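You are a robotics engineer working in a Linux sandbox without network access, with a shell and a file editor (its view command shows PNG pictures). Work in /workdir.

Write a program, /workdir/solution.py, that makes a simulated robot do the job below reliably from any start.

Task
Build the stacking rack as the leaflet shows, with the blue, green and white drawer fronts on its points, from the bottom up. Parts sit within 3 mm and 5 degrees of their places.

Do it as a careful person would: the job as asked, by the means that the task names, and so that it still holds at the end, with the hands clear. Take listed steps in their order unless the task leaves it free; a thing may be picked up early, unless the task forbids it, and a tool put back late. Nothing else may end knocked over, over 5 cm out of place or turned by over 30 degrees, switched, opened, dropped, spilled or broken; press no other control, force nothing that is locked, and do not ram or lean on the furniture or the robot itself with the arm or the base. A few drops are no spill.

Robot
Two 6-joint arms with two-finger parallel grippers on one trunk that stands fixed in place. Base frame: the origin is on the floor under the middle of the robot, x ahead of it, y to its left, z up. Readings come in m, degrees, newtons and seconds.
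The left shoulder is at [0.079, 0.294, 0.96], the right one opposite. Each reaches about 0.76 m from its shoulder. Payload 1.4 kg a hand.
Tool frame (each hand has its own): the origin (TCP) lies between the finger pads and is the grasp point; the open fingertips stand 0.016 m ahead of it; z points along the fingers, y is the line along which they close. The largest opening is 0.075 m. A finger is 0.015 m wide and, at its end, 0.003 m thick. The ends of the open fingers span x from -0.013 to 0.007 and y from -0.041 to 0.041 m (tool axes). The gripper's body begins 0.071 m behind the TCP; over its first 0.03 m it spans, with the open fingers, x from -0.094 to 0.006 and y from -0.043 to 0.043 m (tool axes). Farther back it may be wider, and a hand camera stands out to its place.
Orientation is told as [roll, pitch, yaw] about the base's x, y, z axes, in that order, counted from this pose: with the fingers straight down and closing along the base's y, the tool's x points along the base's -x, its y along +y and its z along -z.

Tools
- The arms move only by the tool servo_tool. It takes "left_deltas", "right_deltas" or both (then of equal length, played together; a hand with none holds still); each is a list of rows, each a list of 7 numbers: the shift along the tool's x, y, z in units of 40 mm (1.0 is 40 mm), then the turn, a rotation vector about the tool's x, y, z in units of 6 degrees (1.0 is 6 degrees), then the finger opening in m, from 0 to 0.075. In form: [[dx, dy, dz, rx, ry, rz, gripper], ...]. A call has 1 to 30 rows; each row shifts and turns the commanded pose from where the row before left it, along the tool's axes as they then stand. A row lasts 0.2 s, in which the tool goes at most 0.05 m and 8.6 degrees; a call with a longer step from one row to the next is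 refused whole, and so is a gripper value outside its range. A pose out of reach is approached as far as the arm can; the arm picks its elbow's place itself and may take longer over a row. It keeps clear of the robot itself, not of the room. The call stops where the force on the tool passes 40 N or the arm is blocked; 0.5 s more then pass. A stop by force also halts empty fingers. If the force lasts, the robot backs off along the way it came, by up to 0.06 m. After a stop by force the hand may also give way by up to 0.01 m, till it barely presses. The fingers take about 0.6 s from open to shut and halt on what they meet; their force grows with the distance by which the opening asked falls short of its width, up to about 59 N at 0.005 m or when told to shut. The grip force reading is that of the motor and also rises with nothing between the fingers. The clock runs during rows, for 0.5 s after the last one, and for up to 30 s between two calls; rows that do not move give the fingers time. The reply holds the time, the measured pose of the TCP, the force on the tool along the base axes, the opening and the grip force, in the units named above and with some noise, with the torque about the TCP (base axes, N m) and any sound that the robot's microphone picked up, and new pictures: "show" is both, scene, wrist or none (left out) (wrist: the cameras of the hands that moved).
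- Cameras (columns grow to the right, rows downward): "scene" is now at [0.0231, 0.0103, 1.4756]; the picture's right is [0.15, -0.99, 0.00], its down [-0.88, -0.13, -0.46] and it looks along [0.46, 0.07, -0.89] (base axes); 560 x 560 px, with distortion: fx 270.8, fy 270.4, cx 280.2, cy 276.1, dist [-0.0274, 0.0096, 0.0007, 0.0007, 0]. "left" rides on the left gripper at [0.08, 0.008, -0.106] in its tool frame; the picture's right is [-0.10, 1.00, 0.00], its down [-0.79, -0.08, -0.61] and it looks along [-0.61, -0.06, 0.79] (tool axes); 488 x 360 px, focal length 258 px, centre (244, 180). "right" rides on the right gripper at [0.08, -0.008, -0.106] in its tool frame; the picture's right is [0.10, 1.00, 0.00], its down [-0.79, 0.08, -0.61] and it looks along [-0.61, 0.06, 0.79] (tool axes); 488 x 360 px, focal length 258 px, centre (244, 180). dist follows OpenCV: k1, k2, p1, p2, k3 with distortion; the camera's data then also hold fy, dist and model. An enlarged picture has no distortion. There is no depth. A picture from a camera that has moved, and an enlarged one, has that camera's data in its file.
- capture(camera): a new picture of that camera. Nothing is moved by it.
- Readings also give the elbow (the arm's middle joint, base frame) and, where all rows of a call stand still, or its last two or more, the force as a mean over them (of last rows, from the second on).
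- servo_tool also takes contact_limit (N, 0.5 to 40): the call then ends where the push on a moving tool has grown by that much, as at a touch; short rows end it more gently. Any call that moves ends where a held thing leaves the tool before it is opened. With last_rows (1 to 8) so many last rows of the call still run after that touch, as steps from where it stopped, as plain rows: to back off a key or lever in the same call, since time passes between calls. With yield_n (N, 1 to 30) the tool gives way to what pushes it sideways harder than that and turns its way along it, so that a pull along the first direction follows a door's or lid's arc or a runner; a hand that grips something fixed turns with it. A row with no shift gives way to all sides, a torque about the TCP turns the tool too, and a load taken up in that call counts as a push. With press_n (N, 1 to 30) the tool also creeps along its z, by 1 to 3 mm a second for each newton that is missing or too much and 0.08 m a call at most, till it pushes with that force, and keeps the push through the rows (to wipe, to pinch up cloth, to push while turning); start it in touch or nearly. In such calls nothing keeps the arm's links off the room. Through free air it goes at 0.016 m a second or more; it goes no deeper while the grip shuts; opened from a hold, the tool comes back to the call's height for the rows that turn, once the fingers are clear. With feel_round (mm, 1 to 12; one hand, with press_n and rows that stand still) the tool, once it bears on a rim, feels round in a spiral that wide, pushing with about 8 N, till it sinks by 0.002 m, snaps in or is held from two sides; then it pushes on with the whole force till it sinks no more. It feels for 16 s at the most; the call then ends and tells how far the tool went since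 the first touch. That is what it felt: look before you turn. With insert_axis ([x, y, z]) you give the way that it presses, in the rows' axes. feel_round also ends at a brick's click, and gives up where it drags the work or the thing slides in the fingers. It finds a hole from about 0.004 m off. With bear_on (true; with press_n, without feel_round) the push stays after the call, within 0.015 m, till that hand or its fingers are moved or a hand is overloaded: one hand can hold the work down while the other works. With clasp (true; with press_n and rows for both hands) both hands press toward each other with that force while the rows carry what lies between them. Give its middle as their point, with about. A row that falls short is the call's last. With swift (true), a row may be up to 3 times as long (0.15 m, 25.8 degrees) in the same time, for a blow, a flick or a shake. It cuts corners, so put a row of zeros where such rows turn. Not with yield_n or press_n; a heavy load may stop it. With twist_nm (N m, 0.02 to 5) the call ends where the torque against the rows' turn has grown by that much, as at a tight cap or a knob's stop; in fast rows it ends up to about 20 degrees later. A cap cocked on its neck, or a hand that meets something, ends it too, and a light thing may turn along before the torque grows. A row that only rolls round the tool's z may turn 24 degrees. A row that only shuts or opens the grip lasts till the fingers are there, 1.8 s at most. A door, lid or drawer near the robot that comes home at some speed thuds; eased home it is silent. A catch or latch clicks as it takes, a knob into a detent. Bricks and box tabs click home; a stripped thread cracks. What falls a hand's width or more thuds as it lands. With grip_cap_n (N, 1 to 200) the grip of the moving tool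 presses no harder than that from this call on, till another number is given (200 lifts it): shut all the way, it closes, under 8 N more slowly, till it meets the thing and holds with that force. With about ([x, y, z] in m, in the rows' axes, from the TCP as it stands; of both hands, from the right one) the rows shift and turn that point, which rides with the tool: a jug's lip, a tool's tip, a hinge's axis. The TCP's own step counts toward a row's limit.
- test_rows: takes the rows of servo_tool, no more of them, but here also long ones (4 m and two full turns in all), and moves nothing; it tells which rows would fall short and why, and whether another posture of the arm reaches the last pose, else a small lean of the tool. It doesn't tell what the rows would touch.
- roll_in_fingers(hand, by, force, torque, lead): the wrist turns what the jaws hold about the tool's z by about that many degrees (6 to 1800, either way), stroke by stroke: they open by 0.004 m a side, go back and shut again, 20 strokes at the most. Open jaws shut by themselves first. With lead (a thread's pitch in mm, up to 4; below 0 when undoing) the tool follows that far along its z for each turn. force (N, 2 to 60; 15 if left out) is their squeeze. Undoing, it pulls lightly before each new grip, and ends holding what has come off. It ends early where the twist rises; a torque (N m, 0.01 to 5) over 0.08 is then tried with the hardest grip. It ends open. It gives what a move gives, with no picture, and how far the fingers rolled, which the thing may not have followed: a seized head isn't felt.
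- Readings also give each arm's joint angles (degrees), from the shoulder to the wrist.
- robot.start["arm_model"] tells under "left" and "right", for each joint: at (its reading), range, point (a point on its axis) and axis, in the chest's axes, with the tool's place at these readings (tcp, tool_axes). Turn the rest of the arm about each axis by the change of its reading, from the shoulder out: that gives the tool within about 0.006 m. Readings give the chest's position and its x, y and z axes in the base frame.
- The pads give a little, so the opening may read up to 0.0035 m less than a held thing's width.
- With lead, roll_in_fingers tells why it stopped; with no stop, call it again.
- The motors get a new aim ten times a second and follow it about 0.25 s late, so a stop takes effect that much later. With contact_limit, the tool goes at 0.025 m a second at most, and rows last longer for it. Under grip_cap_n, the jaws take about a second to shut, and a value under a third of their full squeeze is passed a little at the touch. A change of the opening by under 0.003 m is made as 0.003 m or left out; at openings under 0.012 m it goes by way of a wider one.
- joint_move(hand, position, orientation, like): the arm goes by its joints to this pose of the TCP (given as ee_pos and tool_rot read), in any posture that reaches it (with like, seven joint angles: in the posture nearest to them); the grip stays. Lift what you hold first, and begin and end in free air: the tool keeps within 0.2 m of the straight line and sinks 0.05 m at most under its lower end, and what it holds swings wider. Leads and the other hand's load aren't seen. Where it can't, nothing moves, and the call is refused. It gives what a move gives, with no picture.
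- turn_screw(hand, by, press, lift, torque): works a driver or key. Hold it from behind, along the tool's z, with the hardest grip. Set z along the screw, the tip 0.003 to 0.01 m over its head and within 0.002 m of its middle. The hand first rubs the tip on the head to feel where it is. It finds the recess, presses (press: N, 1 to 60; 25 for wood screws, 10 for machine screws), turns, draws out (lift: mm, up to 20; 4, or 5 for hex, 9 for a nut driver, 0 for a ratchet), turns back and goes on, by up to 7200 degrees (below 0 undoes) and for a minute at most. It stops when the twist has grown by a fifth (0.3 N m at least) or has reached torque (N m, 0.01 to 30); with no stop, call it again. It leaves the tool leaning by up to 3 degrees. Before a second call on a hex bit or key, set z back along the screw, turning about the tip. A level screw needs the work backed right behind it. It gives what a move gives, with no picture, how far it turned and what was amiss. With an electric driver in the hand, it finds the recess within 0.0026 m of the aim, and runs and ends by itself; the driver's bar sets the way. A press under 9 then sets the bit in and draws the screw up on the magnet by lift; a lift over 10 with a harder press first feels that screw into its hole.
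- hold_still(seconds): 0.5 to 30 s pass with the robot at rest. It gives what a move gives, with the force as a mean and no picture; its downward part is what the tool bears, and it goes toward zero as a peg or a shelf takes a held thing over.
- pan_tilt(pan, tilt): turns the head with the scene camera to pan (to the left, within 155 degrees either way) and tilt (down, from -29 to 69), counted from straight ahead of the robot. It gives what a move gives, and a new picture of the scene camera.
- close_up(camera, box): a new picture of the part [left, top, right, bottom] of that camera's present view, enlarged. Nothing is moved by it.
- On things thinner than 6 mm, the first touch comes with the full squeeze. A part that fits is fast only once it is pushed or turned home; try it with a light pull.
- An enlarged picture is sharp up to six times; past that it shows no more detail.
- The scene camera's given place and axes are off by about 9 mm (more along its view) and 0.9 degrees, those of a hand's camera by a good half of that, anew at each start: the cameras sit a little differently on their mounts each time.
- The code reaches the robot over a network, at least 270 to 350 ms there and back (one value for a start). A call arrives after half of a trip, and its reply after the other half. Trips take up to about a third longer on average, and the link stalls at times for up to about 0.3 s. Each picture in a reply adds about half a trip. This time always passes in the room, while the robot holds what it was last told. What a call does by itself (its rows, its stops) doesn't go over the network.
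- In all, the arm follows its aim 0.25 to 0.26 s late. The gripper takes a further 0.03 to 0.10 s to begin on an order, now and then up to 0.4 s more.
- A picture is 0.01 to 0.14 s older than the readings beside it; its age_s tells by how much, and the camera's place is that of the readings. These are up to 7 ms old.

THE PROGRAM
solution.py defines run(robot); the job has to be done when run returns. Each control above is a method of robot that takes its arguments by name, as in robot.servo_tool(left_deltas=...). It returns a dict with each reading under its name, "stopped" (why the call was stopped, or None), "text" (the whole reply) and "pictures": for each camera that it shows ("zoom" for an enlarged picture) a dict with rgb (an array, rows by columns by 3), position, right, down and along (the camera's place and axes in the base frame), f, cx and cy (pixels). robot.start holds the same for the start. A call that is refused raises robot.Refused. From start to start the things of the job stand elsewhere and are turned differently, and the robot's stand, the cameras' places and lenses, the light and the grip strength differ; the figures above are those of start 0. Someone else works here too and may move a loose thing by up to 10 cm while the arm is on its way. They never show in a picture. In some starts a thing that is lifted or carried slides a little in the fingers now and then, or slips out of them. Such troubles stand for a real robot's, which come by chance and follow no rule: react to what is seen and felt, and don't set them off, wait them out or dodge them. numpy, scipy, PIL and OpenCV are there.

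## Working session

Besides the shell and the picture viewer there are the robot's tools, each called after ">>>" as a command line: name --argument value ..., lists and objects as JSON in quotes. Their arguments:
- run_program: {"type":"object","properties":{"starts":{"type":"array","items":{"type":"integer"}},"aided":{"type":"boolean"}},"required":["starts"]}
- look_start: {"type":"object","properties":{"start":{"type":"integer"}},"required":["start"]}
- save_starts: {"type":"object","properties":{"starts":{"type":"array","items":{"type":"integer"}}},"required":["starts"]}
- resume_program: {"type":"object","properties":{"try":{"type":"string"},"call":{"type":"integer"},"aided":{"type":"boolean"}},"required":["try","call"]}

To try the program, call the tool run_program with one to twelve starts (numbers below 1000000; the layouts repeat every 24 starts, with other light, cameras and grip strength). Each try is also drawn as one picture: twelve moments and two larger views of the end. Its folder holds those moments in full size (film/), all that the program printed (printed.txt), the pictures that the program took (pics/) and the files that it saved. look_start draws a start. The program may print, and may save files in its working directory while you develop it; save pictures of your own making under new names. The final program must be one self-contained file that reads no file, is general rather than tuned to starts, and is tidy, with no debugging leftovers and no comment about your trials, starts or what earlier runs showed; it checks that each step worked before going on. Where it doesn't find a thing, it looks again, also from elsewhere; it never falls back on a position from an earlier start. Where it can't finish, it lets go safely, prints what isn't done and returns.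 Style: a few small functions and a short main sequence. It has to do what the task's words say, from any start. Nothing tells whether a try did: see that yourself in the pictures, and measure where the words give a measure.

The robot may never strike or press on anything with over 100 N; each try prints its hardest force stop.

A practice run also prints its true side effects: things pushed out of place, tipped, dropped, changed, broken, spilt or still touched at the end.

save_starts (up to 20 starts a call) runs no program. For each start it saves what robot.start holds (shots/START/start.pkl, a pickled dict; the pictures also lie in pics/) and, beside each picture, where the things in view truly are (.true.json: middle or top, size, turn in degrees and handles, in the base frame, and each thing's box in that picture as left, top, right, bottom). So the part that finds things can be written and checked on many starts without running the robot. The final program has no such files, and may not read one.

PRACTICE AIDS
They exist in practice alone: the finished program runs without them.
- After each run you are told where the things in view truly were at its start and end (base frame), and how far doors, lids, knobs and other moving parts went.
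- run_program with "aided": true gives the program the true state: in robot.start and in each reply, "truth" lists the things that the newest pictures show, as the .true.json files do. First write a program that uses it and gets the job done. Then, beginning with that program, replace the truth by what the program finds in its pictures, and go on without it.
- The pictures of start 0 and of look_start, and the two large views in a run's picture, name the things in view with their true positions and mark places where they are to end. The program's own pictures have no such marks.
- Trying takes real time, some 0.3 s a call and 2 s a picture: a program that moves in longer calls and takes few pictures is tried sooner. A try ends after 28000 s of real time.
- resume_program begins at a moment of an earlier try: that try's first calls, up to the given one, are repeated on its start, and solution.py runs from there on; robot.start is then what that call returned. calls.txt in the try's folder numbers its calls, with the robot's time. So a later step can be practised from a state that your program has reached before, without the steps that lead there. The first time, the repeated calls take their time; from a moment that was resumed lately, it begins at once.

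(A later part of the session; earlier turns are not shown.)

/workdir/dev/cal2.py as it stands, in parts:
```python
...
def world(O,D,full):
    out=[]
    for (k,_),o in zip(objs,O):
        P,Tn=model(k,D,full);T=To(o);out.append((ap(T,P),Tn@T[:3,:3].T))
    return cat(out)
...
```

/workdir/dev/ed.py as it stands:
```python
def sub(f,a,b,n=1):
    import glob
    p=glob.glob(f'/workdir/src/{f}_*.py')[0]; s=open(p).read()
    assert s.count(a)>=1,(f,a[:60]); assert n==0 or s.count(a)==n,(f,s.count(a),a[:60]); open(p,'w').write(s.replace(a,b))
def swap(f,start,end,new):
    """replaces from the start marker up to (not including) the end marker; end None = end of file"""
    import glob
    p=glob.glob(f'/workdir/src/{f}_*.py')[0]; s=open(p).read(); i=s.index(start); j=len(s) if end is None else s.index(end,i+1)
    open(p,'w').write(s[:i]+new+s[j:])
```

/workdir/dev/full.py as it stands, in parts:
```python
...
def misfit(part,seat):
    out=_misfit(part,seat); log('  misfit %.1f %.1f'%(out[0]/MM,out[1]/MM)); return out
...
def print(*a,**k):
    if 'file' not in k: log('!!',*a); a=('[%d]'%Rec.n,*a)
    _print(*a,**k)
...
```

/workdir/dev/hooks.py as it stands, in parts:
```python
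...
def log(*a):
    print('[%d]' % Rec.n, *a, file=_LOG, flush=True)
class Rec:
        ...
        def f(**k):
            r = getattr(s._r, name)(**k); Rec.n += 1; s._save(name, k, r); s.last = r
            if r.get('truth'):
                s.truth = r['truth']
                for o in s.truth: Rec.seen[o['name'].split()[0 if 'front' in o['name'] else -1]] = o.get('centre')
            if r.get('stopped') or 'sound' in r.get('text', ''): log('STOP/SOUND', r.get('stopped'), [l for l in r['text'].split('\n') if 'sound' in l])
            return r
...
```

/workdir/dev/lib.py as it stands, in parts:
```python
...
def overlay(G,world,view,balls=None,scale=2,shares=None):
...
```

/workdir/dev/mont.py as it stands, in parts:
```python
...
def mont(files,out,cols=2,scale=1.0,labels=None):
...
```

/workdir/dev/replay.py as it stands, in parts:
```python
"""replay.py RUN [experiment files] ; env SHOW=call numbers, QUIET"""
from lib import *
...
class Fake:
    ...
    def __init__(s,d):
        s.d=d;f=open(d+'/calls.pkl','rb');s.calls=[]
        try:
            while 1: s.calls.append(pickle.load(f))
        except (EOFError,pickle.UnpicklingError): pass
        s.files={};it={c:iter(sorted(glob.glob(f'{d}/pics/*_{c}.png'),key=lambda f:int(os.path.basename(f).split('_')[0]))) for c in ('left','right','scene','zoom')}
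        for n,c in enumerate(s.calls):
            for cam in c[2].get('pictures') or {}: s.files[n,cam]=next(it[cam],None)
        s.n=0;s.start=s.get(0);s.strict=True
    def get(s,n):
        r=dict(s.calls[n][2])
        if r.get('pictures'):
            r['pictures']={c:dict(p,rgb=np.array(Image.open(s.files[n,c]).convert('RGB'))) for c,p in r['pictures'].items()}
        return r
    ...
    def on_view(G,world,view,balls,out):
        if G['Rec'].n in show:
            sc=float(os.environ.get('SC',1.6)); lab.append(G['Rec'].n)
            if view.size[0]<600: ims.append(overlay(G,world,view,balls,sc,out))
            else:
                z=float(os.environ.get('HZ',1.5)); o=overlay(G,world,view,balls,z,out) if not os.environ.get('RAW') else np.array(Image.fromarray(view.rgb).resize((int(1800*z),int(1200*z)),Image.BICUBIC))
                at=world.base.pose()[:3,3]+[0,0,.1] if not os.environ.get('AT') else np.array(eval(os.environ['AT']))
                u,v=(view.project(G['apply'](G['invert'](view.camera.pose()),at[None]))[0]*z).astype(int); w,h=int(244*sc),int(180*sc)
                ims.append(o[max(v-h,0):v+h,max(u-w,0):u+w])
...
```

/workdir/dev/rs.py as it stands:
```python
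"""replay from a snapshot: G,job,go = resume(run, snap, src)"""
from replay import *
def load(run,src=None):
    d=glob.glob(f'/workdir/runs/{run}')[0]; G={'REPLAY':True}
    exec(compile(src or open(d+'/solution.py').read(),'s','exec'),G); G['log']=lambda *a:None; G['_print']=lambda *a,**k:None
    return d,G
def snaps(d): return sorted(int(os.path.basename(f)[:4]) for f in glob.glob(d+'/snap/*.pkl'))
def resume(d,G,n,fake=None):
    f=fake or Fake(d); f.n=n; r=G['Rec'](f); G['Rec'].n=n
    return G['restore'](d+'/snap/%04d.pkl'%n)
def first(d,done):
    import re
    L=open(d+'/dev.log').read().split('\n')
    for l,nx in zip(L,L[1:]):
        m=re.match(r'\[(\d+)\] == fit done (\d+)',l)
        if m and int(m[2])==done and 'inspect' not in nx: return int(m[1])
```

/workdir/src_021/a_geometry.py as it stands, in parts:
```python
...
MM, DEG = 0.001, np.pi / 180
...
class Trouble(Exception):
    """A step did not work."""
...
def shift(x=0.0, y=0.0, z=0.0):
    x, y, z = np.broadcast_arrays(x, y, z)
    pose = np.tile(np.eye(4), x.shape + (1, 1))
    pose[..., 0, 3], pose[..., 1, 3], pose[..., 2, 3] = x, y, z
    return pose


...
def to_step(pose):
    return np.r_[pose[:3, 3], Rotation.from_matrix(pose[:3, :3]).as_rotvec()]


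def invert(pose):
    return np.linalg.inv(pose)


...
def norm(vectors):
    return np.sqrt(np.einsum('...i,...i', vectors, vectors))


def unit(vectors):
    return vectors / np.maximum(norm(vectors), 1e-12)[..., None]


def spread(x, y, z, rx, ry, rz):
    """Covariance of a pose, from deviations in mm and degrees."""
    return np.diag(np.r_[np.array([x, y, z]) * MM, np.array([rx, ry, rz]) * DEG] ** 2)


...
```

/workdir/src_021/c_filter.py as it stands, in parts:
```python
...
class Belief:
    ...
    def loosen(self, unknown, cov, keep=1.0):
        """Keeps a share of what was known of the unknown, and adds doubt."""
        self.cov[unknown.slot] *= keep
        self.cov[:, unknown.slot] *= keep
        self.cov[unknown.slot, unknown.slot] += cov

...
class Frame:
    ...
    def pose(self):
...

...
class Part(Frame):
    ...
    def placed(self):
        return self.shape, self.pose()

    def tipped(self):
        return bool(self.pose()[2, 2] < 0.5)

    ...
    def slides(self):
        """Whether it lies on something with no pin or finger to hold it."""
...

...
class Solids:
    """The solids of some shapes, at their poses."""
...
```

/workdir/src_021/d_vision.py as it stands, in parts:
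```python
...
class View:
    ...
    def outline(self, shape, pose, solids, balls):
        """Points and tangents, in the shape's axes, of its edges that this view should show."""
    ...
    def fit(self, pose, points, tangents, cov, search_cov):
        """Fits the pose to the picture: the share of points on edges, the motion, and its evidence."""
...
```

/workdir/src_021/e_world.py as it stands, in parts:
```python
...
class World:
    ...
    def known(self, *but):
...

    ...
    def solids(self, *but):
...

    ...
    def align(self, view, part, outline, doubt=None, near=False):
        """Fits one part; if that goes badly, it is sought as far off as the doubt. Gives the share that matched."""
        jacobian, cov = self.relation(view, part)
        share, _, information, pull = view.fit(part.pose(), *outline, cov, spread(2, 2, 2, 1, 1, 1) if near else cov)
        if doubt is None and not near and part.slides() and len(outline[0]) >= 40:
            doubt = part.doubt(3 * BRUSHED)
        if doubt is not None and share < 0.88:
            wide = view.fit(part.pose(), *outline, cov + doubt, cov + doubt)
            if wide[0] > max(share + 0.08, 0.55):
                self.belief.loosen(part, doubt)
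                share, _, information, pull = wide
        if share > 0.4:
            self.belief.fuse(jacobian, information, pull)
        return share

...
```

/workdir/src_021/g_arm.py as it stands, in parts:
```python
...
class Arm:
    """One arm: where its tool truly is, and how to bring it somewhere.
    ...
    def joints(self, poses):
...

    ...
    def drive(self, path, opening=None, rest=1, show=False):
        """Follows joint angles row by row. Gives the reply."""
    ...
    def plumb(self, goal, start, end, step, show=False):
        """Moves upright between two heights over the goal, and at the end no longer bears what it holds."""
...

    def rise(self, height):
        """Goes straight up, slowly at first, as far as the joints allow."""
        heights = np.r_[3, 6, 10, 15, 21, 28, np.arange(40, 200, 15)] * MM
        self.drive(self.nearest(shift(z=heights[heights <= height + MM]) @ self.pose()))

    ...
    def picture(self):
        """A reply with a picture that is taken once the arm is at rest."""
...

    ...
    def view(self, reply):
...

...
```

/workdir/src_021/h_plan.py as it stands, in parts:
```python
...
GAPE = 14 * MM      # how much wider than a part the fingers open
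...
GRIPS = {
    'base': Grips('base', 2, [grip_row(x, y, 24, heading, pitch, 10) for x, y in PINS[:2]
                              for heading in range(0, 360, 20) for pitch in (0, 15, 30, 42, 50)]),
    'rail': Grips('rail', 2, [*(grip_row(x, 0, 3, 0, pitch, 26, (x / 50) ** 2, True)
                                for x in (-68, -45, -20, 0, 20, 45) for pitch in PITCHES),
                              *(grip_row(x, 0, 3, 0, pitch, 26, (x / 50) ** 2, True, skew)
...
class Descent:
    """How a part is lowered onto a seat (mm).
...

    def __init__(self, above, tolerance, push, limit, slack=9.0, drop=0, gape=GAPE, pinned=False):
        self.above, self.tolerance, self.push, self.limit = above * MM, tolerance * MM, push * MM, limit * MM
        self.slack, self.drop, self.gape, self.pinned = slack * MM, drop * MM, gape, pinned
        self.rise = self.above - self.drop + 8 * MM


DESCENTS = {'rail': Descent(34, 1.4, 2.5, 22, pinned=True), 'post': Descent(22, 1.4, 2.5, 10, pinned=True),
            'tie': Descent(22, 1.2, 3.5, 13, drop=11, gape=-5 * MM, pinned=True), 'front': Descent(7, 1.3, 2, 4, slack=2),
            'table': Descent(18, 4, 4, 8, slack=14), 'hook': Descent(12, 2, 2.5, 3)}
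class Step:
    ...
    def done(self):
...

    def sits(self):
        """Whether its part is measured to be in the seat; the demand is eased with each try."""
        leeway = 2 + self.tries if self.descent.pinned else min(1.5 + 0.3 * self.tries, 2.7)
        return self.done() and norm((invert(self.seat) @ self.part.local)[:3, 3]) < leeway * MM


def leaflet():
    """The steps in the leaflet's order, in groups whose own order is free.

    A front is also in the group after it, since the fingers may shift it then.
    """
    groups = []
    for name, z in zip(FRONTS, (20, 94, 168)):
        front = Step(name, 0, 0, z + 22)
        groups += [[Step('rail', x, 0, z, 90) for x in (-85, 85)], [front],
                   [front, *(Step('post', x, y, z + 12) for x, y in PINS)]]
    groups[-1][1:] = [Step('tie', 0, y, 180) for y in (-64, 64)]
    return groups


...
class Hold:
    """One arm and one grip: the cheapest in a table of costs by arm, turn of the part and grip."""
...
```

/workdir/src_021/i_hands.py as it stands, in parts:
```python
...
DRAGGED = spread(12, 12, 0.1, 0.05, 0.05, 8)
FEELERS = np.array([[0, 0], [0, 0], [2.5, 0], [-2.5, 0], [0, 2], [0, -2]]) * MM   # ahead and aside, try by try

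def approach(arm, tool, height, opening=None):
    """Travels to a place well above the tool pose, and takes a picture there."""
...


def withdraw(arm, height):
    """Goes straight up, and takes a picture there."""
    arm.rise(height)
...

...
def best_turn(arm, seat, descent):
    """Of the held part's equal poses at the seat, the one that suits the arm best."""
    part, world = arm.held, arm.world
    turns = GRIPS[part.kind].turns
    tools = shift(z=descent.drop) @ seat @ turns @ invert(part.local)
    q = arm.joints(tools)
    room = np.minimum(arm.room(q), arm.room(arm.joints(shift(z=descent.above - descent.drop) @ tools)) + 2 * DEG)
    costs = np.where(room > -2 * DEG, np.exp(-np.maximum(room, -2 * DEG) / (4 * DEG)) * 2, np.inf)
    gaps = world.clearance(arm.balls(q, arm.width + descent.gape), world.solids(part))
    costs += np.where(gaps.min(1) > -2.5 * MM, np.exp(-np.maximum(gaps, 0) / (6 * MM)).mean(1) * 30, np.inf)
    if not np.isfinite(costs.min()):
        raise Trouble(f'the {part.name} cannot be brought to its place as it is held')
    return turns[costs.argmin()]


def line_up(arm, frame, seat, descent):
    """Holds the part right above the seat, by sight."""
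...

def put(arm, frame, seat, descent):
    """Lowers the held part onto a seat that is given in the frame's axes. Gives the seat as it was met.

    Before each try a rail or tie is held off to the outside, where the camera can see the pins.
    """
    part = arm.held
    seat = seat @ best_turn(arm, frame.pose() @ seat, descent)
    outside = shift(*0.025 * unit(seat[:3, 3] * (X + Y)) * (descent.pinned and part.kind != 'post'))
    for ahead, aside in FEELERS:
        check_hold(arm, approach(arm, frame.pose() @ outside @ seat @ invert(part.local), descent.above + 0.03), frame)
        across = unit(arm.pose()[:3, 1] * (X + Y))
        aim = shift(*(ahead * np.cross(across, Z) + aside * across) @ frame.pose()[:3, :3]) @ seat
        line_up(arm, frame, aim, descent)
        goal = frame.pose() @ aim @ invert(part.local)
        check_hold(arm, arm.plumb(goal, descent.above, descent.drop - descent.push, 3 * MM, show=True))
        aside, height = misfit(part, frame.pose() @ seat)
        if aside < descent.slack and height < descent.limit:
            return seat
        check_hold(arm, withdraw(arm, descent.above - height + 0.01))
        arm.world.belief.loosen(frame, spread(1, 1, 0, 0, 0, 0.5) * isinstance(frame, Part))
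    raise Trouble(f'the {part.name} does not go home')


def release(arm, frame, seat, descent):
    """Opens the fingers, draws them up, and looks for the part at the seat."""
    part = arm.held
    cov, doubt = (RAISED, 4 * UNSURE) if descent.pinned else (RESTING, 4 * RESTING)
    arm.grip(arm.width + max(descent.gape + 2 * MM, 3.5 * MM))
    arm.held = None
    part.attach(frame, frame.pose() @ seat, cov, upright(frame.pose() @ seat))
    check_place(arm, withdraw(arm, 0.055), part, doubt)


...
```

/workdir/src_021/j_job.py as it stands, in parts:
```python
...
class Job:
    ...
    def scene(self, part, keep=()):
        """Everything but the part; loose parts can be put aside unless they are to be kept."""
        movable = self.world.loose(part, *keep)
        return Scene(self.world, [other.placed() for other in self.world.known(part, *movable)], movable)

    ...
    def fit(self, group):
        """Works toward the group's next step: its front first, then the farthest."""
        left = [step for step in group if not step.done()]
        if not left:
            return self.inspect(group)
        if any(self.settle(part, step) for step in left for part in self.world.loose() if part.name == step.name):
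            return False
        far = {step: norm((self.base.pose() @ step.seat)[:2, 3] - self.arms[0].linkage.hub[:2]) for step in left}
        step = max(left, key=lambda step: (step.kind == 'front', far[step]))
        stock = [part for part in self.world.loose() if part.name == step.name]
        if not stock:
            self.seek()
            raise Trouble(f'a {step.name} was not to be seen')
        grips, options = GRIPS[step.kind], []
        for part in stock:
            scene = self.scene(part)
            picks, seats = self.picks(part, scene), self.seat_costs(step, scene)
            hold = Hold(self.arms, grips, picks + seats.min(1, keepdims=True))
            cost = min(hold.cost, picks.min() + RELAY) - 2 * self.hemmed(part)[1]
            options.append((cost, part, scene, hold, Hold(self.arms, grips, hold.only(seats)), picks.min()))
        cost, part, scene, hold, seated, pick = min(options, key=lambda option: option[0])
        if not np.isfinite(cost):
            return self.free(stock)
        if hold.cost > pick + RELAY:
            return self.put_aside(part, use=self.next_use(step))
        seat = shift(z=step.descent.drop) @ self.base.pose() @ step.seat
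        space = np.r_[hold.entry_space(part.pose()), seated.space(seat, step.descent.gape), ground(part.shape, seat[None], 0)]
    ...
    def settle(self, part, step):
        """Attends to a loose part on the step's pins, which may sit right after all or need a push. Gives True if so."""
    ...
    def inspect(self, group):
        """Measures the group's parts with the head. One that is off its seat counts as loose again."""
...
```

View /workdir/v/a.png

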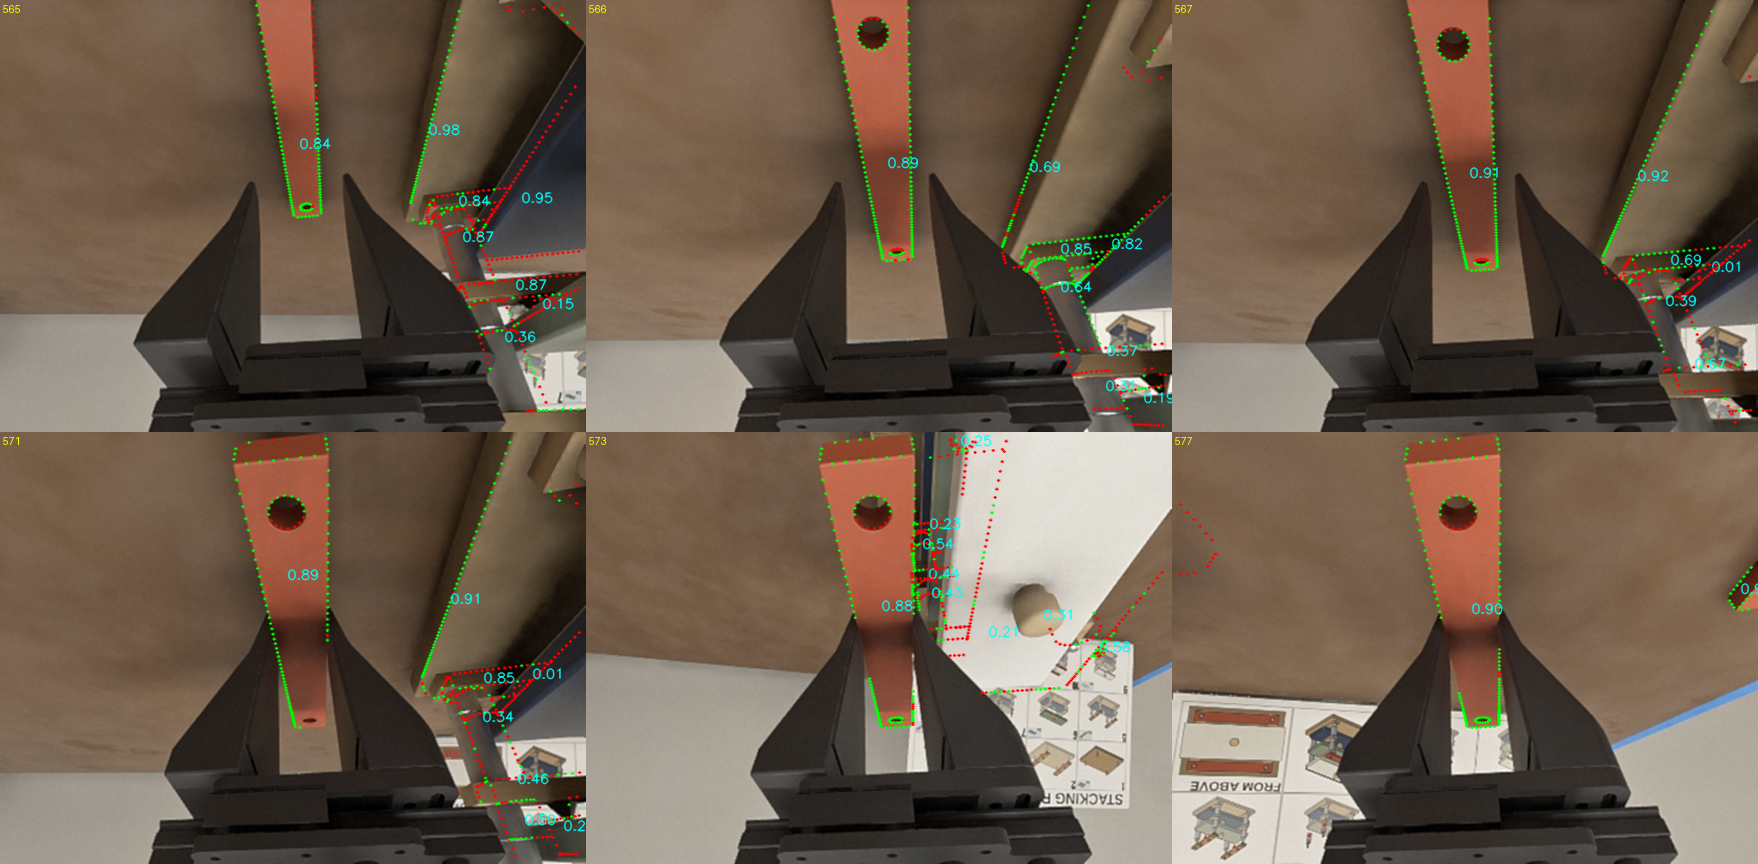

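```bash
cd /workdir/dev; export OMP_NUM_THREADS=1; cat > t3.py <<'E'
from rs import *
np.set_printoptions(precision=1,suppress=True,linewidth=200)
d,G=load('021_start152'); f=Fake(d); job=resume(d,G,562,f); w=job.world
for n in (556,562,565,566,567,571,573):
    print(n,[(o['name'],np.array(o['centre'])*1e3,o.get('turn')) for o in f.calls[n][2].get('truth') or [] if o['name'].split()[-1] in('tie','base') ])
P=lambda p:np.r_[p.pose()[:3,3]*1e3,G['bearing'](p.pose()[:,0])/G['DEG']]
ti=w.parts[5]
def state(s): print('  ',s,'base',P(w.base),'tie',P(ti),'cam',P(job.arms[0].camera))
state('before')
reg=G['World'].register
def register(self,view,outl,unk,doubt):
    reg(self,view,outl,unk,doubt); state('reg %s'%{G['tag'](p):len(o[0]) for p,o in outl.items()})
G['World'].register=register
G['ON_VIEW']=lambda *a:state('view %d'%G['Rec'].n)
os.environ['UPTO']='566'
try: job.fit(job.groups[-1])
except End: pass
E
python3 t3.py
```

```text
556 [('rack base', array([469., 210., 764.]), None)]
562 [('rack base', array([469., 210., 764.]), None)]
565 [('rack base', array([469., 210., 764.]), None)]
566 [('rack base', array([469., 210., 764.]), None)]
567 [('rack base', array([469., 210., 764.]), None)]
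571 [('rack base', array([469., 210., 764.]), None)]
573 [('rack base', array([469., 210., 764.]), None)]
   before base [ 459.22  220.64  738.18 -161.31] tie [510.23  58.74 737.95  14.85] cam [  37.75  476.58 1155.12  172.08]
   reg {'ba0': 43, 'bl1': 62, 'gr2': 24, 'ti5': 111, 'ra8': 45, 'ra9': 53, 'po13': 55, 'po19': 35} base [ 459.22  220.64  738.19 -161.31] tie [510.23  58.74 737.96  14.85] cam [373.43  27.44 905.94  99.21]
   reg {'ba0': 43, 'ra8': 45, 'ra9': 53, 'po13': 55, 'po19': 35} base [ 459.22  220.64  738.19 -161.31] tie [510.23  58.74 737.96  14.85] cam [373.47  27.44 905.98  99.19]
   view 565 base [ 461.1   229.13  738.2  -160.95] tie [510.25  58.72 737.95  14.83] cam [373.97  28.05 905.5   99.15]
   reg {'ba0': 56, 'bl1': 27, 'ti5': 136, 'ra8': 24, 'ra9': 60, 'po13': 52, 'po19': 20} base [ 461.48  229.25  738.19 -160.94] tie [510.26  58.72 737.94  14.83] cam [369.33  25.03 864.27  99.25]
   reg {'ba0': 56, 'ra8': 24, 'ra9': 60, 'po13': 52, 'po19': 20} base [ 461.5   229.27  738.18 -160.95] tie [510.26  58.72 737.94  14.83] cam [369.    24.98 865.08  99.43]
   view 566 base [ 461.34  229.26  738.17 -160.94] tie [508.16  62.48 737.94  15.02] cam [371.44  28.66 863.8   99.4 ]
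```

```bash
cd /workdir/dev; cat ed.py; cat build.py; cat > /tmp/e1.py <<'E'
from ed import *
sub('e',"""        if doubt is None and not near and part.slides() and len(outline[0]) >= 40:""",
"""        if doubt is None and not near and part.slides() and part is not self.base and len(outline[0]) >= 40:""")
sub('c','''    def tipped(self):''','''    def planned(self):
        """The same, but a fitted part counts as right in its seat; the fingers can nudge it that far."""
        return self.shape, self.parent.pose() @ self.step.seat if self.step else self.pose()

    def tipped(self):''')
sub('j',"""[other.placed() for other in self.world.known(part, *movable)], movable)""","""[other.planned() for other in self.world.known(part, *movable)], movable)""")
sub('i',"""arm.width + descent.gape), world.solids(part))""","""arm.width + descent.gape), Solids(other.planned() for other in world.known(part)))""")
sub('j',"""        if any(self.settle(part, step) for step in left""","""        if any(step.kind == 'front' and step.done() and step.offset() > 3.5 * MM for step in group):
            return self.inspect(group[:1]) and False
        if any(self.settle(part, step) for step in left""")
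sub('j',"""            hold = Hold(self.arms, grips, picks + seats.min(1, keepdims=True))
""","""            if not np.isfinite(seats.min()):
                raise Trouble(f'the seat for a {step.name} is out of reach')
            hold = Hold(self.arms, grips, picks + seats.min(1, keepdims=True))
""")
swap('h','    def sits(self):','def leaflet','''    def offset(self):
        return norm((invert(self.seat) @ self.part.local)[:3, 3])

    def sits(self):
        """Whether its part is measured to be in the seat; the demand is eased with each try."""
        leeway = 2 + self.tries if self.descent.pinned else min(1.5 + 0.3 * self.tries, 2.7)
        return self.done() and self.offset() < leeway * MM


''')
sub('g','''    def rise(self, height):''','''    def rub(self, goal, way):
        """Goes to and fro about the goal, as far as the way."""
        return self.drive(self.joints(shift(*np.outer(way, np.sin(np.linspace(0, 2 * np.pi, 13)[1:]))) @ goal), show=True)

    def rise(self, height):''')
E
python3 /tmp/e1.py; grep -n "def sits" -A8 ../src/h_plan.py; grep -n "def swap" -A8 ed.py
```

```text
def sub(f,a,b,n=1):
    import glob
    p=glob.glob(f'/workdir/src/{f}_*.py')[0]; s=open(p).read()
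    assert s.count(a)>=1,(f,a[:60]); assert n==0 or s.count(a)==n,(f,s.count(a),a[:60]); open(p,'w').write(s.replace(a,b))
def swap(f,start,end,new):
    """replaces from the start marker up to (not including) the end marker; end None = end of file"""
    import glob
    p=glob.glob(f'/workdir/src/{f}_*.py')[0]; s=open(p).read(); i=s.index(start); j=len(s) if end is None else s.index(end,i+1)
    open(p,'w').write(s[:i]+new+s[j:])
import sys
from lib import source
s=source()
for f in sys.argv[1:]: s+=open('/workdir/dev/'+f).read()
open('/workdir/solution.py','w').write(s)
161:    def sits(self):
162-        """Whether its part is measured to be in the seat; the demand is eased with each try."""
163-        leeway = 2 + self.tries if self.descent.pinned else min(1.5 + 0.3 * self.tries, 2.7)
164-        return self.done() and norm((invert(self.seat) @ self.part.local)[:3, 3]) < leeway * MM
165-
166-
167-def leaflet():
168-    """The steps in the leaflet's order, in groups whose own order is free.
169-
5:def swap(f,start,end,new):
6-    """replaces from the start marker up to (not including) the end marker; end None = end of file"""
7-    import glob
8-    p=glob.glob(f'/workdir/src/{f}_*.py')[0]; s=open(p).read(); i=s.index(start); j=len(s) if end is None else s.index(end,i+1)
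9-    open(p,'w').write(s[:i]+new+s[j:])Traceback (most recent call last):
  File "/tmp/e1.py", line 1, in <module>
    from ed import *
ModuleNotFoundError: No module named 'ed'
```

```bash
cd /workdir/dev; cp /tmp/e1.py e_tmp.py; python3 e_tmp.py; cat > e_tmp.py <<'E'
from ed import *
swap('i','def put(arm','def release','''def arrived(part, seat, descent):
    aside, height = misfit(part, seat)
    return aside < descent.slack and height < descent.limit


def put(arm, frame, seat, descent):
    """Lowers the held part onto a seat that is given in the frame's axes. Gives the seat as it was met.

    Before each try a rail or tie is held off to the outside, where the camera can see the pins.
    A part that comes to rest on top of its pins is rubbed over them till they slip into its holes.
    """
    part = arm.held
    seat = seat @ best_turn(arm, frame.pose() @ seat, descent)
    outside = shift(*0.025 * unit(seat[:3, 3] * (X + Y)) * (descent.pinned and part.kind != 'post'))
    for ahead, aside in FEELERS:
        check_hold(arm, approach(arm, frame.pose() @ outside @ seat @ invert(part.local), descent.sight), frame)
        across = unit(arm.pose()[:3, 1] * (X + Y))
        aim = shift(*(ahead * np.cross(across, Z) + aside * across) @ frame.pose()[:3, :3]) @ seat
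        line_up(arm, frame, aim, descent)
        goal = frame.pose() @ aim @ invert(part.local)
        check_hold(arm, arm.plumb(goal, descent.above, descent.drop - descent.push, 3 * MM, show=True))
        if descent.pinned and not arrived(part, frame.pose() @ seat, descent):
            check_hold(arm, arm.rub(shift(z=descent.drop - descent.push) @ goal, RUB * np.cross(across, Z)))
        if arrived(part, frame.pose() @ seat, descent):
            return seat
        check_hold(arm, withdraw(arm, descent.above - misfit(part, frame.pose() @ seat)[1] + 0.01))
        arm.world.belief.loosen(frame, spread(1, 1, 0, 0, 0, 0.5) * isinstance(frame, Part))
    raise Trouble(f'the {part.name} does not go home')


''')
sub('i',"FEELERS = ","RUB = 8 * MM\nFEELERS = ")
sub('h',"""slack=9.0, drop=0, gape=GAPE, pinned=False):""","""slack=9.0, drop=0, sight=30, gape=GAPE, pinned=False):""")
sub('h',"""        self.rise = self.above - self.drop + 8 * MM
""","""        self.rise, self.sight = self.above - self.drop + 8 * MM, self.above + sight * MM
""")
sub('h',"""Descent(22, 1.2, 3.5, 13, drop=11, gape=-5 * MM, pinned=True)""","""Descent(22, 1.2, 2.5, 13.5, drop=12, sight=10, gape=-5 * MM, pinned=True)""")
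E
python3 e_tmp.py; cat > x8.py <<'E'
RESUME='/workdir/runs/021_start144/snap/0630.pkl'
def vec(arm):
    part=arm.held; base=arm.world.base
    seats=np.concatenate([base.pose()@s.seat@GRIPS[part.kind].turns for s in JOB.steps if s.kind==part.kind]); T=part.pose()
    s=seats[(norm((seats-T)[:,:3,0])+20*norm((seats-T)[:,:3,3])).argmin()]
    l=unit(arm.pose()[:3,1]*(X+Y)); f=np.cross(l,Z); e=(T-s)[:3,3]*1e3; r=to_step(T@invert(s))[3:]/DEG
    return np.array([e@f,e@l,e[2],r[2],r@l]).round(1)
_ch=check_hold
def check_hold(arm,reply,target=None):
    _ch(arm,reply,target); log('  VEC',vec(arm))
def PRELUDE(job):
    global JOB
    JOB=job
    for s in job.steps: s.descent=DESCENTS[s.kind]
E
cat > x9.py <<'E'
FEELERS=np.array([[-3,0],[4,0],[0,0],[0,0]])*MM
def rub(self,goal,way):
    for q in np.sin(np.linspace(0,2*np.pi,13)[1:]).reshape(4,3):
        r=self.drive(self.joints(shift(*np.outer(way,q))@goal),show=True); log('rub',q[-1].round(1)); check_hold(self,r)
    return self.picture()
Arm.rub=rub
E
python3 build.py hooks.py full.py x8.py x9.py; cat full.py; grep -n "^630\|^ *630\|^ *629" /workdir/runs/021_start144/calls.txt | cut -c1-200
```

```text
def _say(name,text):
    f=globals()[name]
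    def g(*a,**k):
        log('>>',name,text(*a,**k),'t=%.0f'%Rec.me.last.get('time',0) if hasattr(Rec.me,'_r') and 'last' in vars(Rec.me) else ''); return f(*a,**k)
    globals()[name]=g
def _pitch(T): return np.degrees(np.arccos(-T[2,2]))
_say('clasp',lambda hold,part:'%s %s cost %.1f skew %d pitch %.0f at %s grip %s head %.0f'%(hold.arm.side,tag(part),hold.cost,hold.span>hold.width,_pitch(part.pose()@hold.pose),part.pose()[:3,3].round(3),(hold.grips.poses[hold.row][:3,3]/MM).round(),bearing(hold.pose[:,1])/DEG%180-90))
_say('put',lambda arm,frame,seat,*a,**k:'%s %s'%(tag(arm.held),(frame.pose()@seat)[:3,3].round(3)))
_say('pull',lambda arm,rail,p,h,way:'%s %s %s'%(tag(rail),p,way))
_say('drag',lambda hold,part,P:(lambda goal:'%s %d'%((goal-part.pose())[:3,3],(bearing(goal[:,0])-bearing(part.pose()[:,0]))/DEG))(P[-1]))
_say('press',lambda hold,part,seat:tag(part))
_say('release',lambda arm,*a,**k:'width %.1f'%(arm.width/MM))
_say('detect_rack',lambda *a:'')
_misfit=misfit
def misfit(part,seat):
    out=_misfit(part,seat); log('  misfit %.1f %.1f'%(out[0]/MM,out[1]/MM)); return out
_print=print
def print(*a,**k):
    if 'file' not in k: log('!!',*a); a=('[%d]'%Rec.n,*a)
    _print(*a,**k)
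def _snap(name):
    f=getattr(Job,name)
    def g(self,*a,**k):
        if name in('fit','move_base','rescue'): snapshot(self)
        log('==',name,'done',sum(s.done() for s in self.steps))
        if name=='inspect': _fronts(self,'wrist')
        out=f(self,*a,**k)
        if name=='inspect': _fronts(self,'head'); log('  offs',*['%s %s'%(tag(s.part),((invert(s.seat)@s.part.local)[:3,3]/MM).round(1)) for s in a[0]],out)
        if name=='survey' and self.world.missing(): log('MISSING',*map(tag,self.world.missing()))
        return out
    setattr(Job,name,g)
def _fronts(job,what):
    p=[s.part for s in job.steps if s.kind=='front' and s.part]
    if not p or p[-1].parent is not job.base: return
    p=p[-1]; t=Rec.seen; k=p.name.split()[0]; s=''
    if k in t and 'base' in t: s='true %s'%((np.array(t[k])-t['base'])@job.base.pose()[:3,:2]*1000).round(1)
    log('FRONT',what,tag(p),(p.local[:2,3]/MM).round(1),s)
for _n in ('inspect','fit','move_base','rescue','survey','seek'): _snap(_n)
_run=run
RESUME=None
def run(robot):
    robot=Rec(robot)
    try:
        if RESUME:
            job=restore(RESUME); Rec.base=int(RESUME[-8:-4])
            try: globals().get('PRELUDE',lambda job:0)(job); job.build()
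            finally: job.finish()
        else: _run(robot)
    except Exception:
        log(_tb.format_exc()); print('CRASH',_tb.format_exc()[-200:])
    finally:
        log('END calls',Rec.n,'cpu %.0f'%_tm.process_time())
629:629 1554.5 s close_up
630:630 1555.1 s close_up
```

```bash
cd /workdir/dev; python3 - <<'E'
s=open('full.py').read()
s=s.replace('''    robot=Rec(robot)
    try:
        if RESUME:
''','''    global RESUME
    robot=Rec(robot)
    try:
        if isinstance(RESUME,list):
            def key(r): return np.r_[r.get('time',0),np.ravel([p['position'] for p in (r.get('pictures') or {}).values() if 'time' not in r])]
            def at(run,n):
                f=open('/workdir/runs/%s/calls.pkl'%run,'rb')
                for _ in range(n+1): c=_pk.load(f)
                k=key(c[2]); return np.abs(k-key(robot.start)).max() if len(k)==len(key(robot.start)) else 1e9
            RESUME='/workdir/runs/%s/snap/%04d.pkl'%min(RESUME,key=lambda r:at(*r)); log(RESUME)
        if RESUME:
''')
open('full.py','w').write(s)
E
python3 - <<'E'
import sys; sys.path.insert(0,'/workdir/dev')
from rs import *
L=[('021_start%d'%s,first('/workdir/runs/021_start%d'%s,17)) for s in range(144,156)]; print(L)
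s=open('/workdir/dev/x8.py').read().split('\n',1)[1]; open('/workdir/dev/x8.py','w').write('RESUME=%r\n'%L+s)
E
python3 build.py hooks.py full.py x8.py x9.py
```

```text
[('021_start144', 630), ('021_start145', 417), ('021_start146', 486), ('021_start147', 448), ('021_start148', 480), ('021_start149', 552), ('021_start150', 466), ('021_start151', 454), ('021_start152', 562), ('021_start153', 531), ('021_start154', 610), ('021_start155', 429)]
```

>>> resume_program --try "021_start144" --call 630 --aided true

```text
start 144: the program ran to its end; ended at 1781 s after 102 calls; force stops 0; side effects: none; picture: runs/022_start144/film.png
truly, at the start (base frame, m): rack base middle [0.588, 0.299, 0.764], turned -93.0 degrees; pointed rail middle [0.446, 0.032, 0.751], turned 77.0 degrees; pointed rail middle [0.564, -0.056, 0.751], turned -94.0 degrees; blue slab front middle [0.524, 0.576, 0.761], turned -86.0 degrees; rack post middle [0.37, -0.079, 0.785], turned -122.0 degrees; rack post middle [0.426, -0.054, 0.785], turned -61.0 degrees; rack post middle [0.517, -0.158, 0.785], turned -93.0 degrees; rack post middle [0.627, -0.151, 0.785], turned -101.0 degrees; pointed rail middle [0.486, 0.101, 0.751], turned -90.0 degrees; pointed rail middle [0.446, -0.306, 0.751], turned 77.0 degrees; green slab front middle [0.655, 0.57, 0.761], turned -84.0 degrees; rack post middle [0.404, -0.131, 0.785], turned -107.0 degrees; rack post middle [0.465, -0.166, 0.785], turned -115.0 degrees; rack post middle [0.507, -0.206, 0.785], turned -89.0 degrees; rack post middle [0.653, -0.212, 0.785], turned -54.0 degrees; pointed rail middle [0.765, 0.176, 0.751], turned 44.0 degrees
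truly, at the end (base frame, m): rack base middle [0.497, 0.274, 0.764], turned -139.0 degrees; pointed rail middle [0.562, 0.329, 0.771], turned 41.0 degrees; pointed rail middle [0.562, 0.329, 0.845], turned -139.0 degrees; blue slab front middle [0.497, 0.274, 0.803], turned -139.0 degrees; rack post middle [0.52, 0.378, 0.817], turned 88.0 degrees; rack post middle [0.603, 0.281, 0.891], turned -94.0 degrees; rack post middle [0.475, 0.169, 0.891], turned -87.0 degrees; pointed rail middle [0.434, 0.218, 0.771], turned -139.0 degrees; pointed rail middle [0.562, 0.329, 0.919], turned 41.0 degrees; green slab front middle [0.497, 0.274, 0.877], turned -139.0 degrees; rack post middle [0.475, 0.169, 0.817], turned -104.0 degrees; rack post middle [0.391, 0.266, 0.817], turned 6.0 degrees; rack post middle [0.52, 0.378, 0.891], turned -10.0 degrees; rack post middle [0.391, 0.266, 0.891], turned 7.0 degrees; pointed rail middle [0.433, 0.217, 0.919], turned 41.0 degrees; pointed rail middle [0.433, 0.217, 0.845], turned 41.0 degrees
[102] The rack is built.
```

```bash
cd /workdir/dev; cat > vv.sh <<'E'
#!/bin/bash
grep -v " see \|misfit" /workdir/runs/$1/dev.log | sed 's/  */ /g; s/ VEC //; s/\[ /[/g; s/ \]/]/g' | cut -c1-90 | tr '\n' ' ' | fold -w 230; echo
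E
chmod +x vv.sh; ./vv.sh 022_start144
```

```text
[0] /workdir/runs/021_start144/snap/0630.pkl [0] == rescue done 17 [0] == fit done 17 [0] >> clasp left ti5 cost 0.5 skew 0 pitch 18 at [0.49 0.04 0.74] grip [-31. 0. 24.] head [10][-46.1 -186.1 -146.1 -40.9 0.3] [10] >> put ti5 [
0.53 0.23 0.92] t=1583 [12][10.8 -38.2 31.5 -0.2 -1.5] [13][-3.8 -0.3 19.2 -0. 0.] [14][0.1 -1.9 14.9 -0. -0.8] [15] rub 1.0 [15][6.5 -1.5 15. 0. -0.8] [16] rub 0.0 [16][-0.7 -1.6 16.3 0.5 -0.6] [17] rub -1.0 [17][-3.2 -2.3 9.3 0.
3 -1.] [18] rub -0.0 [18][-1.8 -2. 14. 0.1 -1.1] [19][-2.1 -2. 14.1 0.1 -1.1] [21][-1.6 -2.3 33.1 0.2 -1.2] [23][4.5 -21.1 27.6 0.3 -0.7] [24][6.8 -0.4 20.4 0.2 0.1] [25][-1.3 -4.6 25. 0. -0.1] [26][4.2 0.1 22.6 0.2 -0.] [27][5. -
0.6 17.2 0. -0.8] [28] rub 1.0 [28][10.3 -2.5 17.3 -0.1 -0.6] [29] rub 0.0 [29][8.3 -1.9 17.7 0.3 -1.] [30] rub -1.0 [30][0.7 -2. 17.7 0.2 -1.2] [31] rub -0.0 [31][1.9 0.3 12.3 0.4 -0.3] [32][1.8 0.4 12.4 0.3 -0.3] [32] >> release
 width 22.9 t=1630 [35] == fit done 18 [35] >> clasp left ti4 cost 0.9 skew 0 pitch 34 at [0.44 0.8 0.74] grip [-36. 0. 23.] head [44][213.8 422.1 -147.2 -14.2 -0.4] [44] >> put ti4 [0.45 0.32 0.92] t=1660 [46][0.7 24.4 26.7 0.1 0
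.3] [47][-4.6 1. 19.2 -0.1 0.2] [48][-2.2 -0.1 23.5 -0. -0.3] [49][-0.5 0.1 15.4 0.4 -1.4] [50] rub 1.0 [50][7.3 -0.2 10.9 -0.3 -0.6] [51] rub 0.0 [51][4. 1.6 8.1 0.9 -0.3] [52] rub -1.0 [52][-4.4 1.9 9.8 1. -0.9] [53] rub -0.0 [5
3][0.1 1.4 9.7 0.6 -1.] [54][0. 1.3 9.6 0.6 -1.] [54] >> release width 22.7 t=1685 [57] == fit done 19 [57] == inspect done 19 [57] FRONT wrist wh3 [1.2 -4.7]  [57] == survey done 19 [64] FRONT head wh3 [-1.7 -4.2]  [64] offs wh3 
[-1.7 -4.2 0.5] ti5 [-0.1 0. -0.] ti4 [0.3 0.1 0.1] False [64] == fit done 18 [64] >> clasp left wh3 cost 0.1 skew 0 pitch 26 at [0.49 0.27 0.93] grip [0. 0. 39.] head  [71][4.8 -3. 41.4 0.9 -0.6] [71] >> put wh3 [0.49 0.28 0.93] 
t=1718 [73][1. -2.1 37.6 0.2 -0.1] [74][-4.5 -0.1 4.6 0.8 0.] [75][-3. -0.5 6.4 0.1 0.2] [76][-2.8 -0.6 1.4 0.5 -0.2] [78][-3.9 0.4 12.8 0.7 -0.4] [80][-1. 2.6 38.2 -0.1 -0.4] [81][3. 2. 8.6 0.6 -0.3] [82][4.5 1.1 10.4 0.1 -0.2] [
83][3.4 -0.1 3.3 -0.1 0.2] [84][3.7 -0.7 6.2 0.1 -0.1] [85][4.8 -1. 1.9 0.3 -0.5] [87][4.2 -0.9 16.8 0.4 -0.6] [89][0.5 -1. 39. -0.1 -0.4] [90][-0. 1.4 6.5 0.2 0.1] [91][0. -0.1 7.3 0.1 0.1] [92][0.4 -1. 2.1 0.3 -0.6] [92] >> rele
ase width 21.1 t=1765 [95] == fit done 19 [95] == inspect done 19 [95] FRONT wrist wh3 [-0.9 -1.8]  [95] == survey done 19 [102] FRONT head wh3 [-0.4 -1.]  [102] offs wh3 [-0.4 -1. 0.1] ti5 [-0.1 0.2 -0.] ti4 [0.4 0.1 0.1] True [1
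02] !! The rack is built. [102] END calls 102 cpu 10 
```

```bash
cd /workdir/dev; cat > t4.py <<'E'
from rs import *
np.set_printoptions(precision=1,suppress=True,linewidth=200)
f=Fake(glob.glob('/workdir/runs/'+sys.argv[1])[0]) if 0 else None
C=[];fh=open('/workdir/runs/%s/calls.pkl'%sys.argv[1],'rb')
try:
    while 1: C.append(pickle.load(fh))
except EOFError: pass
for n in map(int,sys.argv[2:]):
    r=C[n][2]; T=r.get('truth') or []
    print(n,np.array(r.get('left_ee_pos',0))*1e3,r.get('left_force'),' '.join('%s%s'%(o['name'].split()[-1][:2],np.round(np.array(o['centre'])*1e3).astype(int)) for o in T if o['centre'][2]>.885 or 'base' in o['name']))
E
python3 t4.py 022_start144 48 49 50 51 52 53 57; cat > show.py <<'E'
"""show.py RUN n..: raw wrist pictures of a resumed run"""
from rs import *
d='/workdir/runs/'+sys.argv[1]; C=[];fh=open(d+'/calls.pkl','rb')
try:
    while 1: C.append(pickle.load(fh))
except EOFError: pass
F={}
for cam in('left','right'):
    files=sorted(glob.glob(f'{d}/pics/*_{cam}.png'),key=lambda f:int(os.path.basename(f).split('_')[0])); ns=[n for n,c in enumerate(C) if cam in (c[2].get('pictures') or {})]
    F.update(zip(ns[::-1],files[::-1]))
ns=list(map(int,sys.argv[2:])); box=eval(os.environ.get('BOX','(0,0,488,360)')); sc=float(os.environ.get('SC',1))
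ims=[np.array((lambda i:i.resize((int(i.width*sc),int(i.height*sc)),Image.BICUBIC))(Image.open(F[n]).convert('RGB').crop(box))) for n in ns]
mont(ims,'/workdir/v/a.png',min(len(ims),int(os.environ.get('COLS',3))),1,ns)
E
BOX="(110,0,400,300)" SC=1.3 COLS=4 python3 show.py 022_start144 46 48 49 50 51 52 53 57
```

```text
48 [427.3 293.2 969.8] [0.1, 0.3, 0.5] ba[497 274 764] po[603 281 891] po[475 169 891] ra[561 329 919] po[520 377 891] po[391 266 891] ra[433 218 919]
49 [430.2 295.  960.4] [-1.8, 0.5, 1.7] ba[497 274 764] po[604 281 891] po[475 170 891] ra[562 329 919] po[520 378 891] po[392 266 891] ra[433 218 919]
50 [434.5 300.3 956.4] [-5.4, 1.2, -0.8] ba[497 274 764] po[604 281 891] po[475 170 891] ra[562 330 919] po[521 378 891] po[392 267 891] ra[434 218 919]
51 [430.4 296.1 954.9] [2.8, -0.1, 1.1] ba[497 274 764] po[603 280 891] po[474 169 891] ra[560 329 919] po[519 377 891] po[391 265 891] ra[432 216 919]
52 [425.  289.3 956.2] [-0.4, 2.6, -1.9] ba[497 274 764] po[601 279 891] po[473 167 891] ra[556 325 920] po[515 374 892] po[387 262 892] ra[429 213 920]
53 [428.4 292.3 956. ] [-0.8, 1.8, -1.1] ba[497 274 764] po[603 281 891] po[475 168 891] ra[559 327 920] po[517 375 892] po[389 263 892] ra[432 214 920]
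57 [ 427.7  291.6 1006.2] [-1.0, 0.3, -1.6] ba[497 274 764] po[603 281 891] po[476 169 891] ra[562 329 919] po[520 378 891] po[392 266 891] ra[434 217 919]
```

View /workdir/v/a.png

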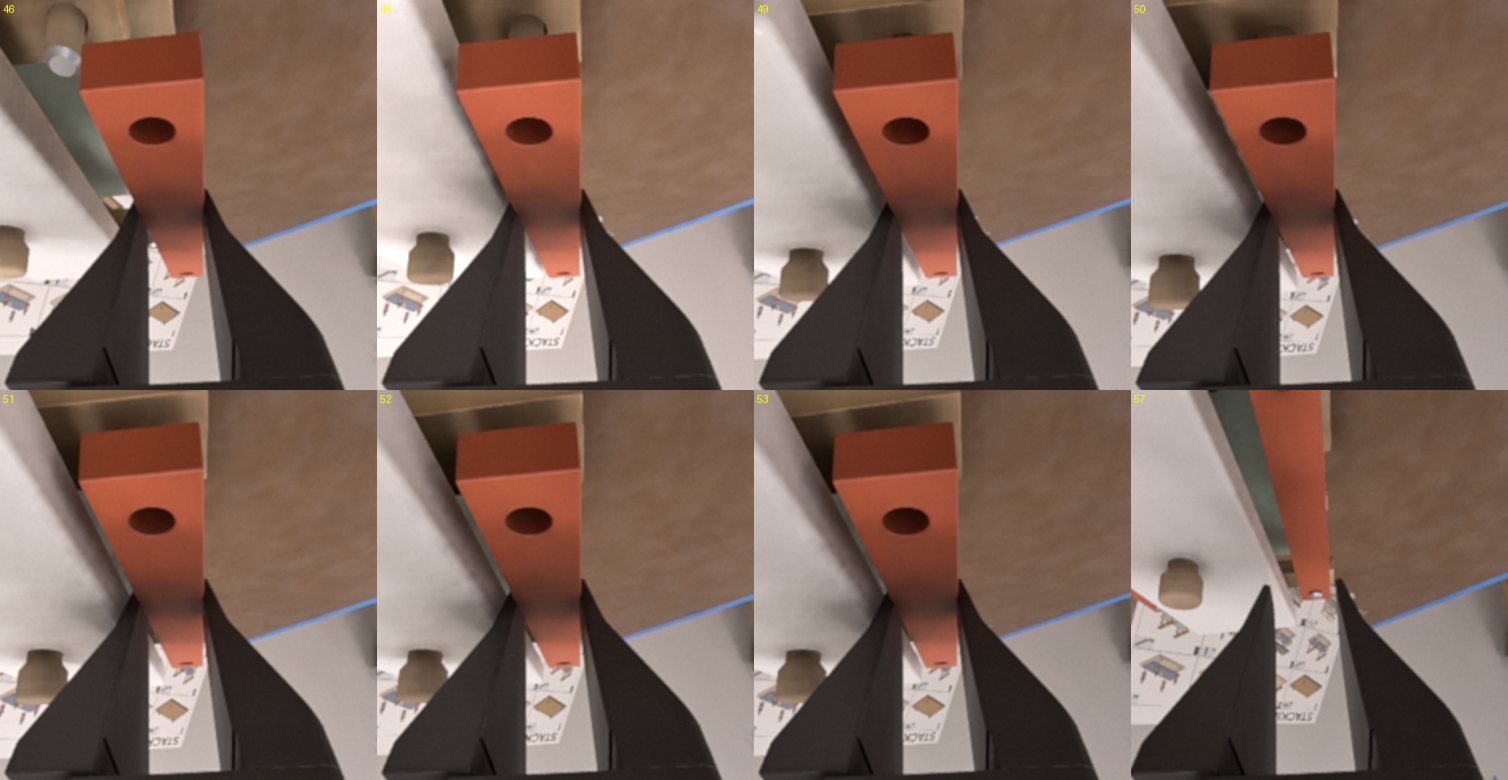

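```bash
cd /workdir/dev; python3 - <<'E'
s=open('replay.py').read()
a=s.index("        s.files={};it="); b=s.index("        s.n=0;s.start")
s=s[:a]+'''        s.files={}
        for cam in ('left','right','scene','zoom'):
            files=sorted(glob.glob(f'{d}/pics/*_{cam}.png'),key=lambda f:int(os.path.basename(f).split('_')[0])); ns=[(n,cam) for n,c in enumerate(s.calls) if cam in (c[2].get('pictures') or {})]
            s.files.update(zip(ns[::-1],files[::-1]) if len(files)!=len(ns) else zip(ns,files))
'''+s[b:]
s=s.replace("r['pictures']={c:dict(p,rgb=np.array(Image.open(s.files[n,c]).convert('RGB'))) for c,p in r['pictures'].items()}","r['pictures']={c:dict(p,rgb=np.array(Image.open(s.files[n,c]).convert('RGB')) if (n,c) in s.files else None) for c,p in r['pictures'].items()}")
s=s.replace("if view.size[0]<600: ims.append(overlay(G,world,view,balls,sc,out))","""if view.size[0]<600:
                b=(np.array(eval(os.environ.get('BOX','(0,0,488,360)')))*sc).astype(int); ims.append(overlay(G,world,view,balls,sc,out)[b[1]:b[3],b[0]:b[2]])""")
open('replay.py','w').write(s)
E
BOX="(110,0,400,260)" SC=2.2 COLS=3 SHOW="12 13 23 46 48 49" python3 replay.py 022_start144 | tail -3
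```

```text
(no output)
```

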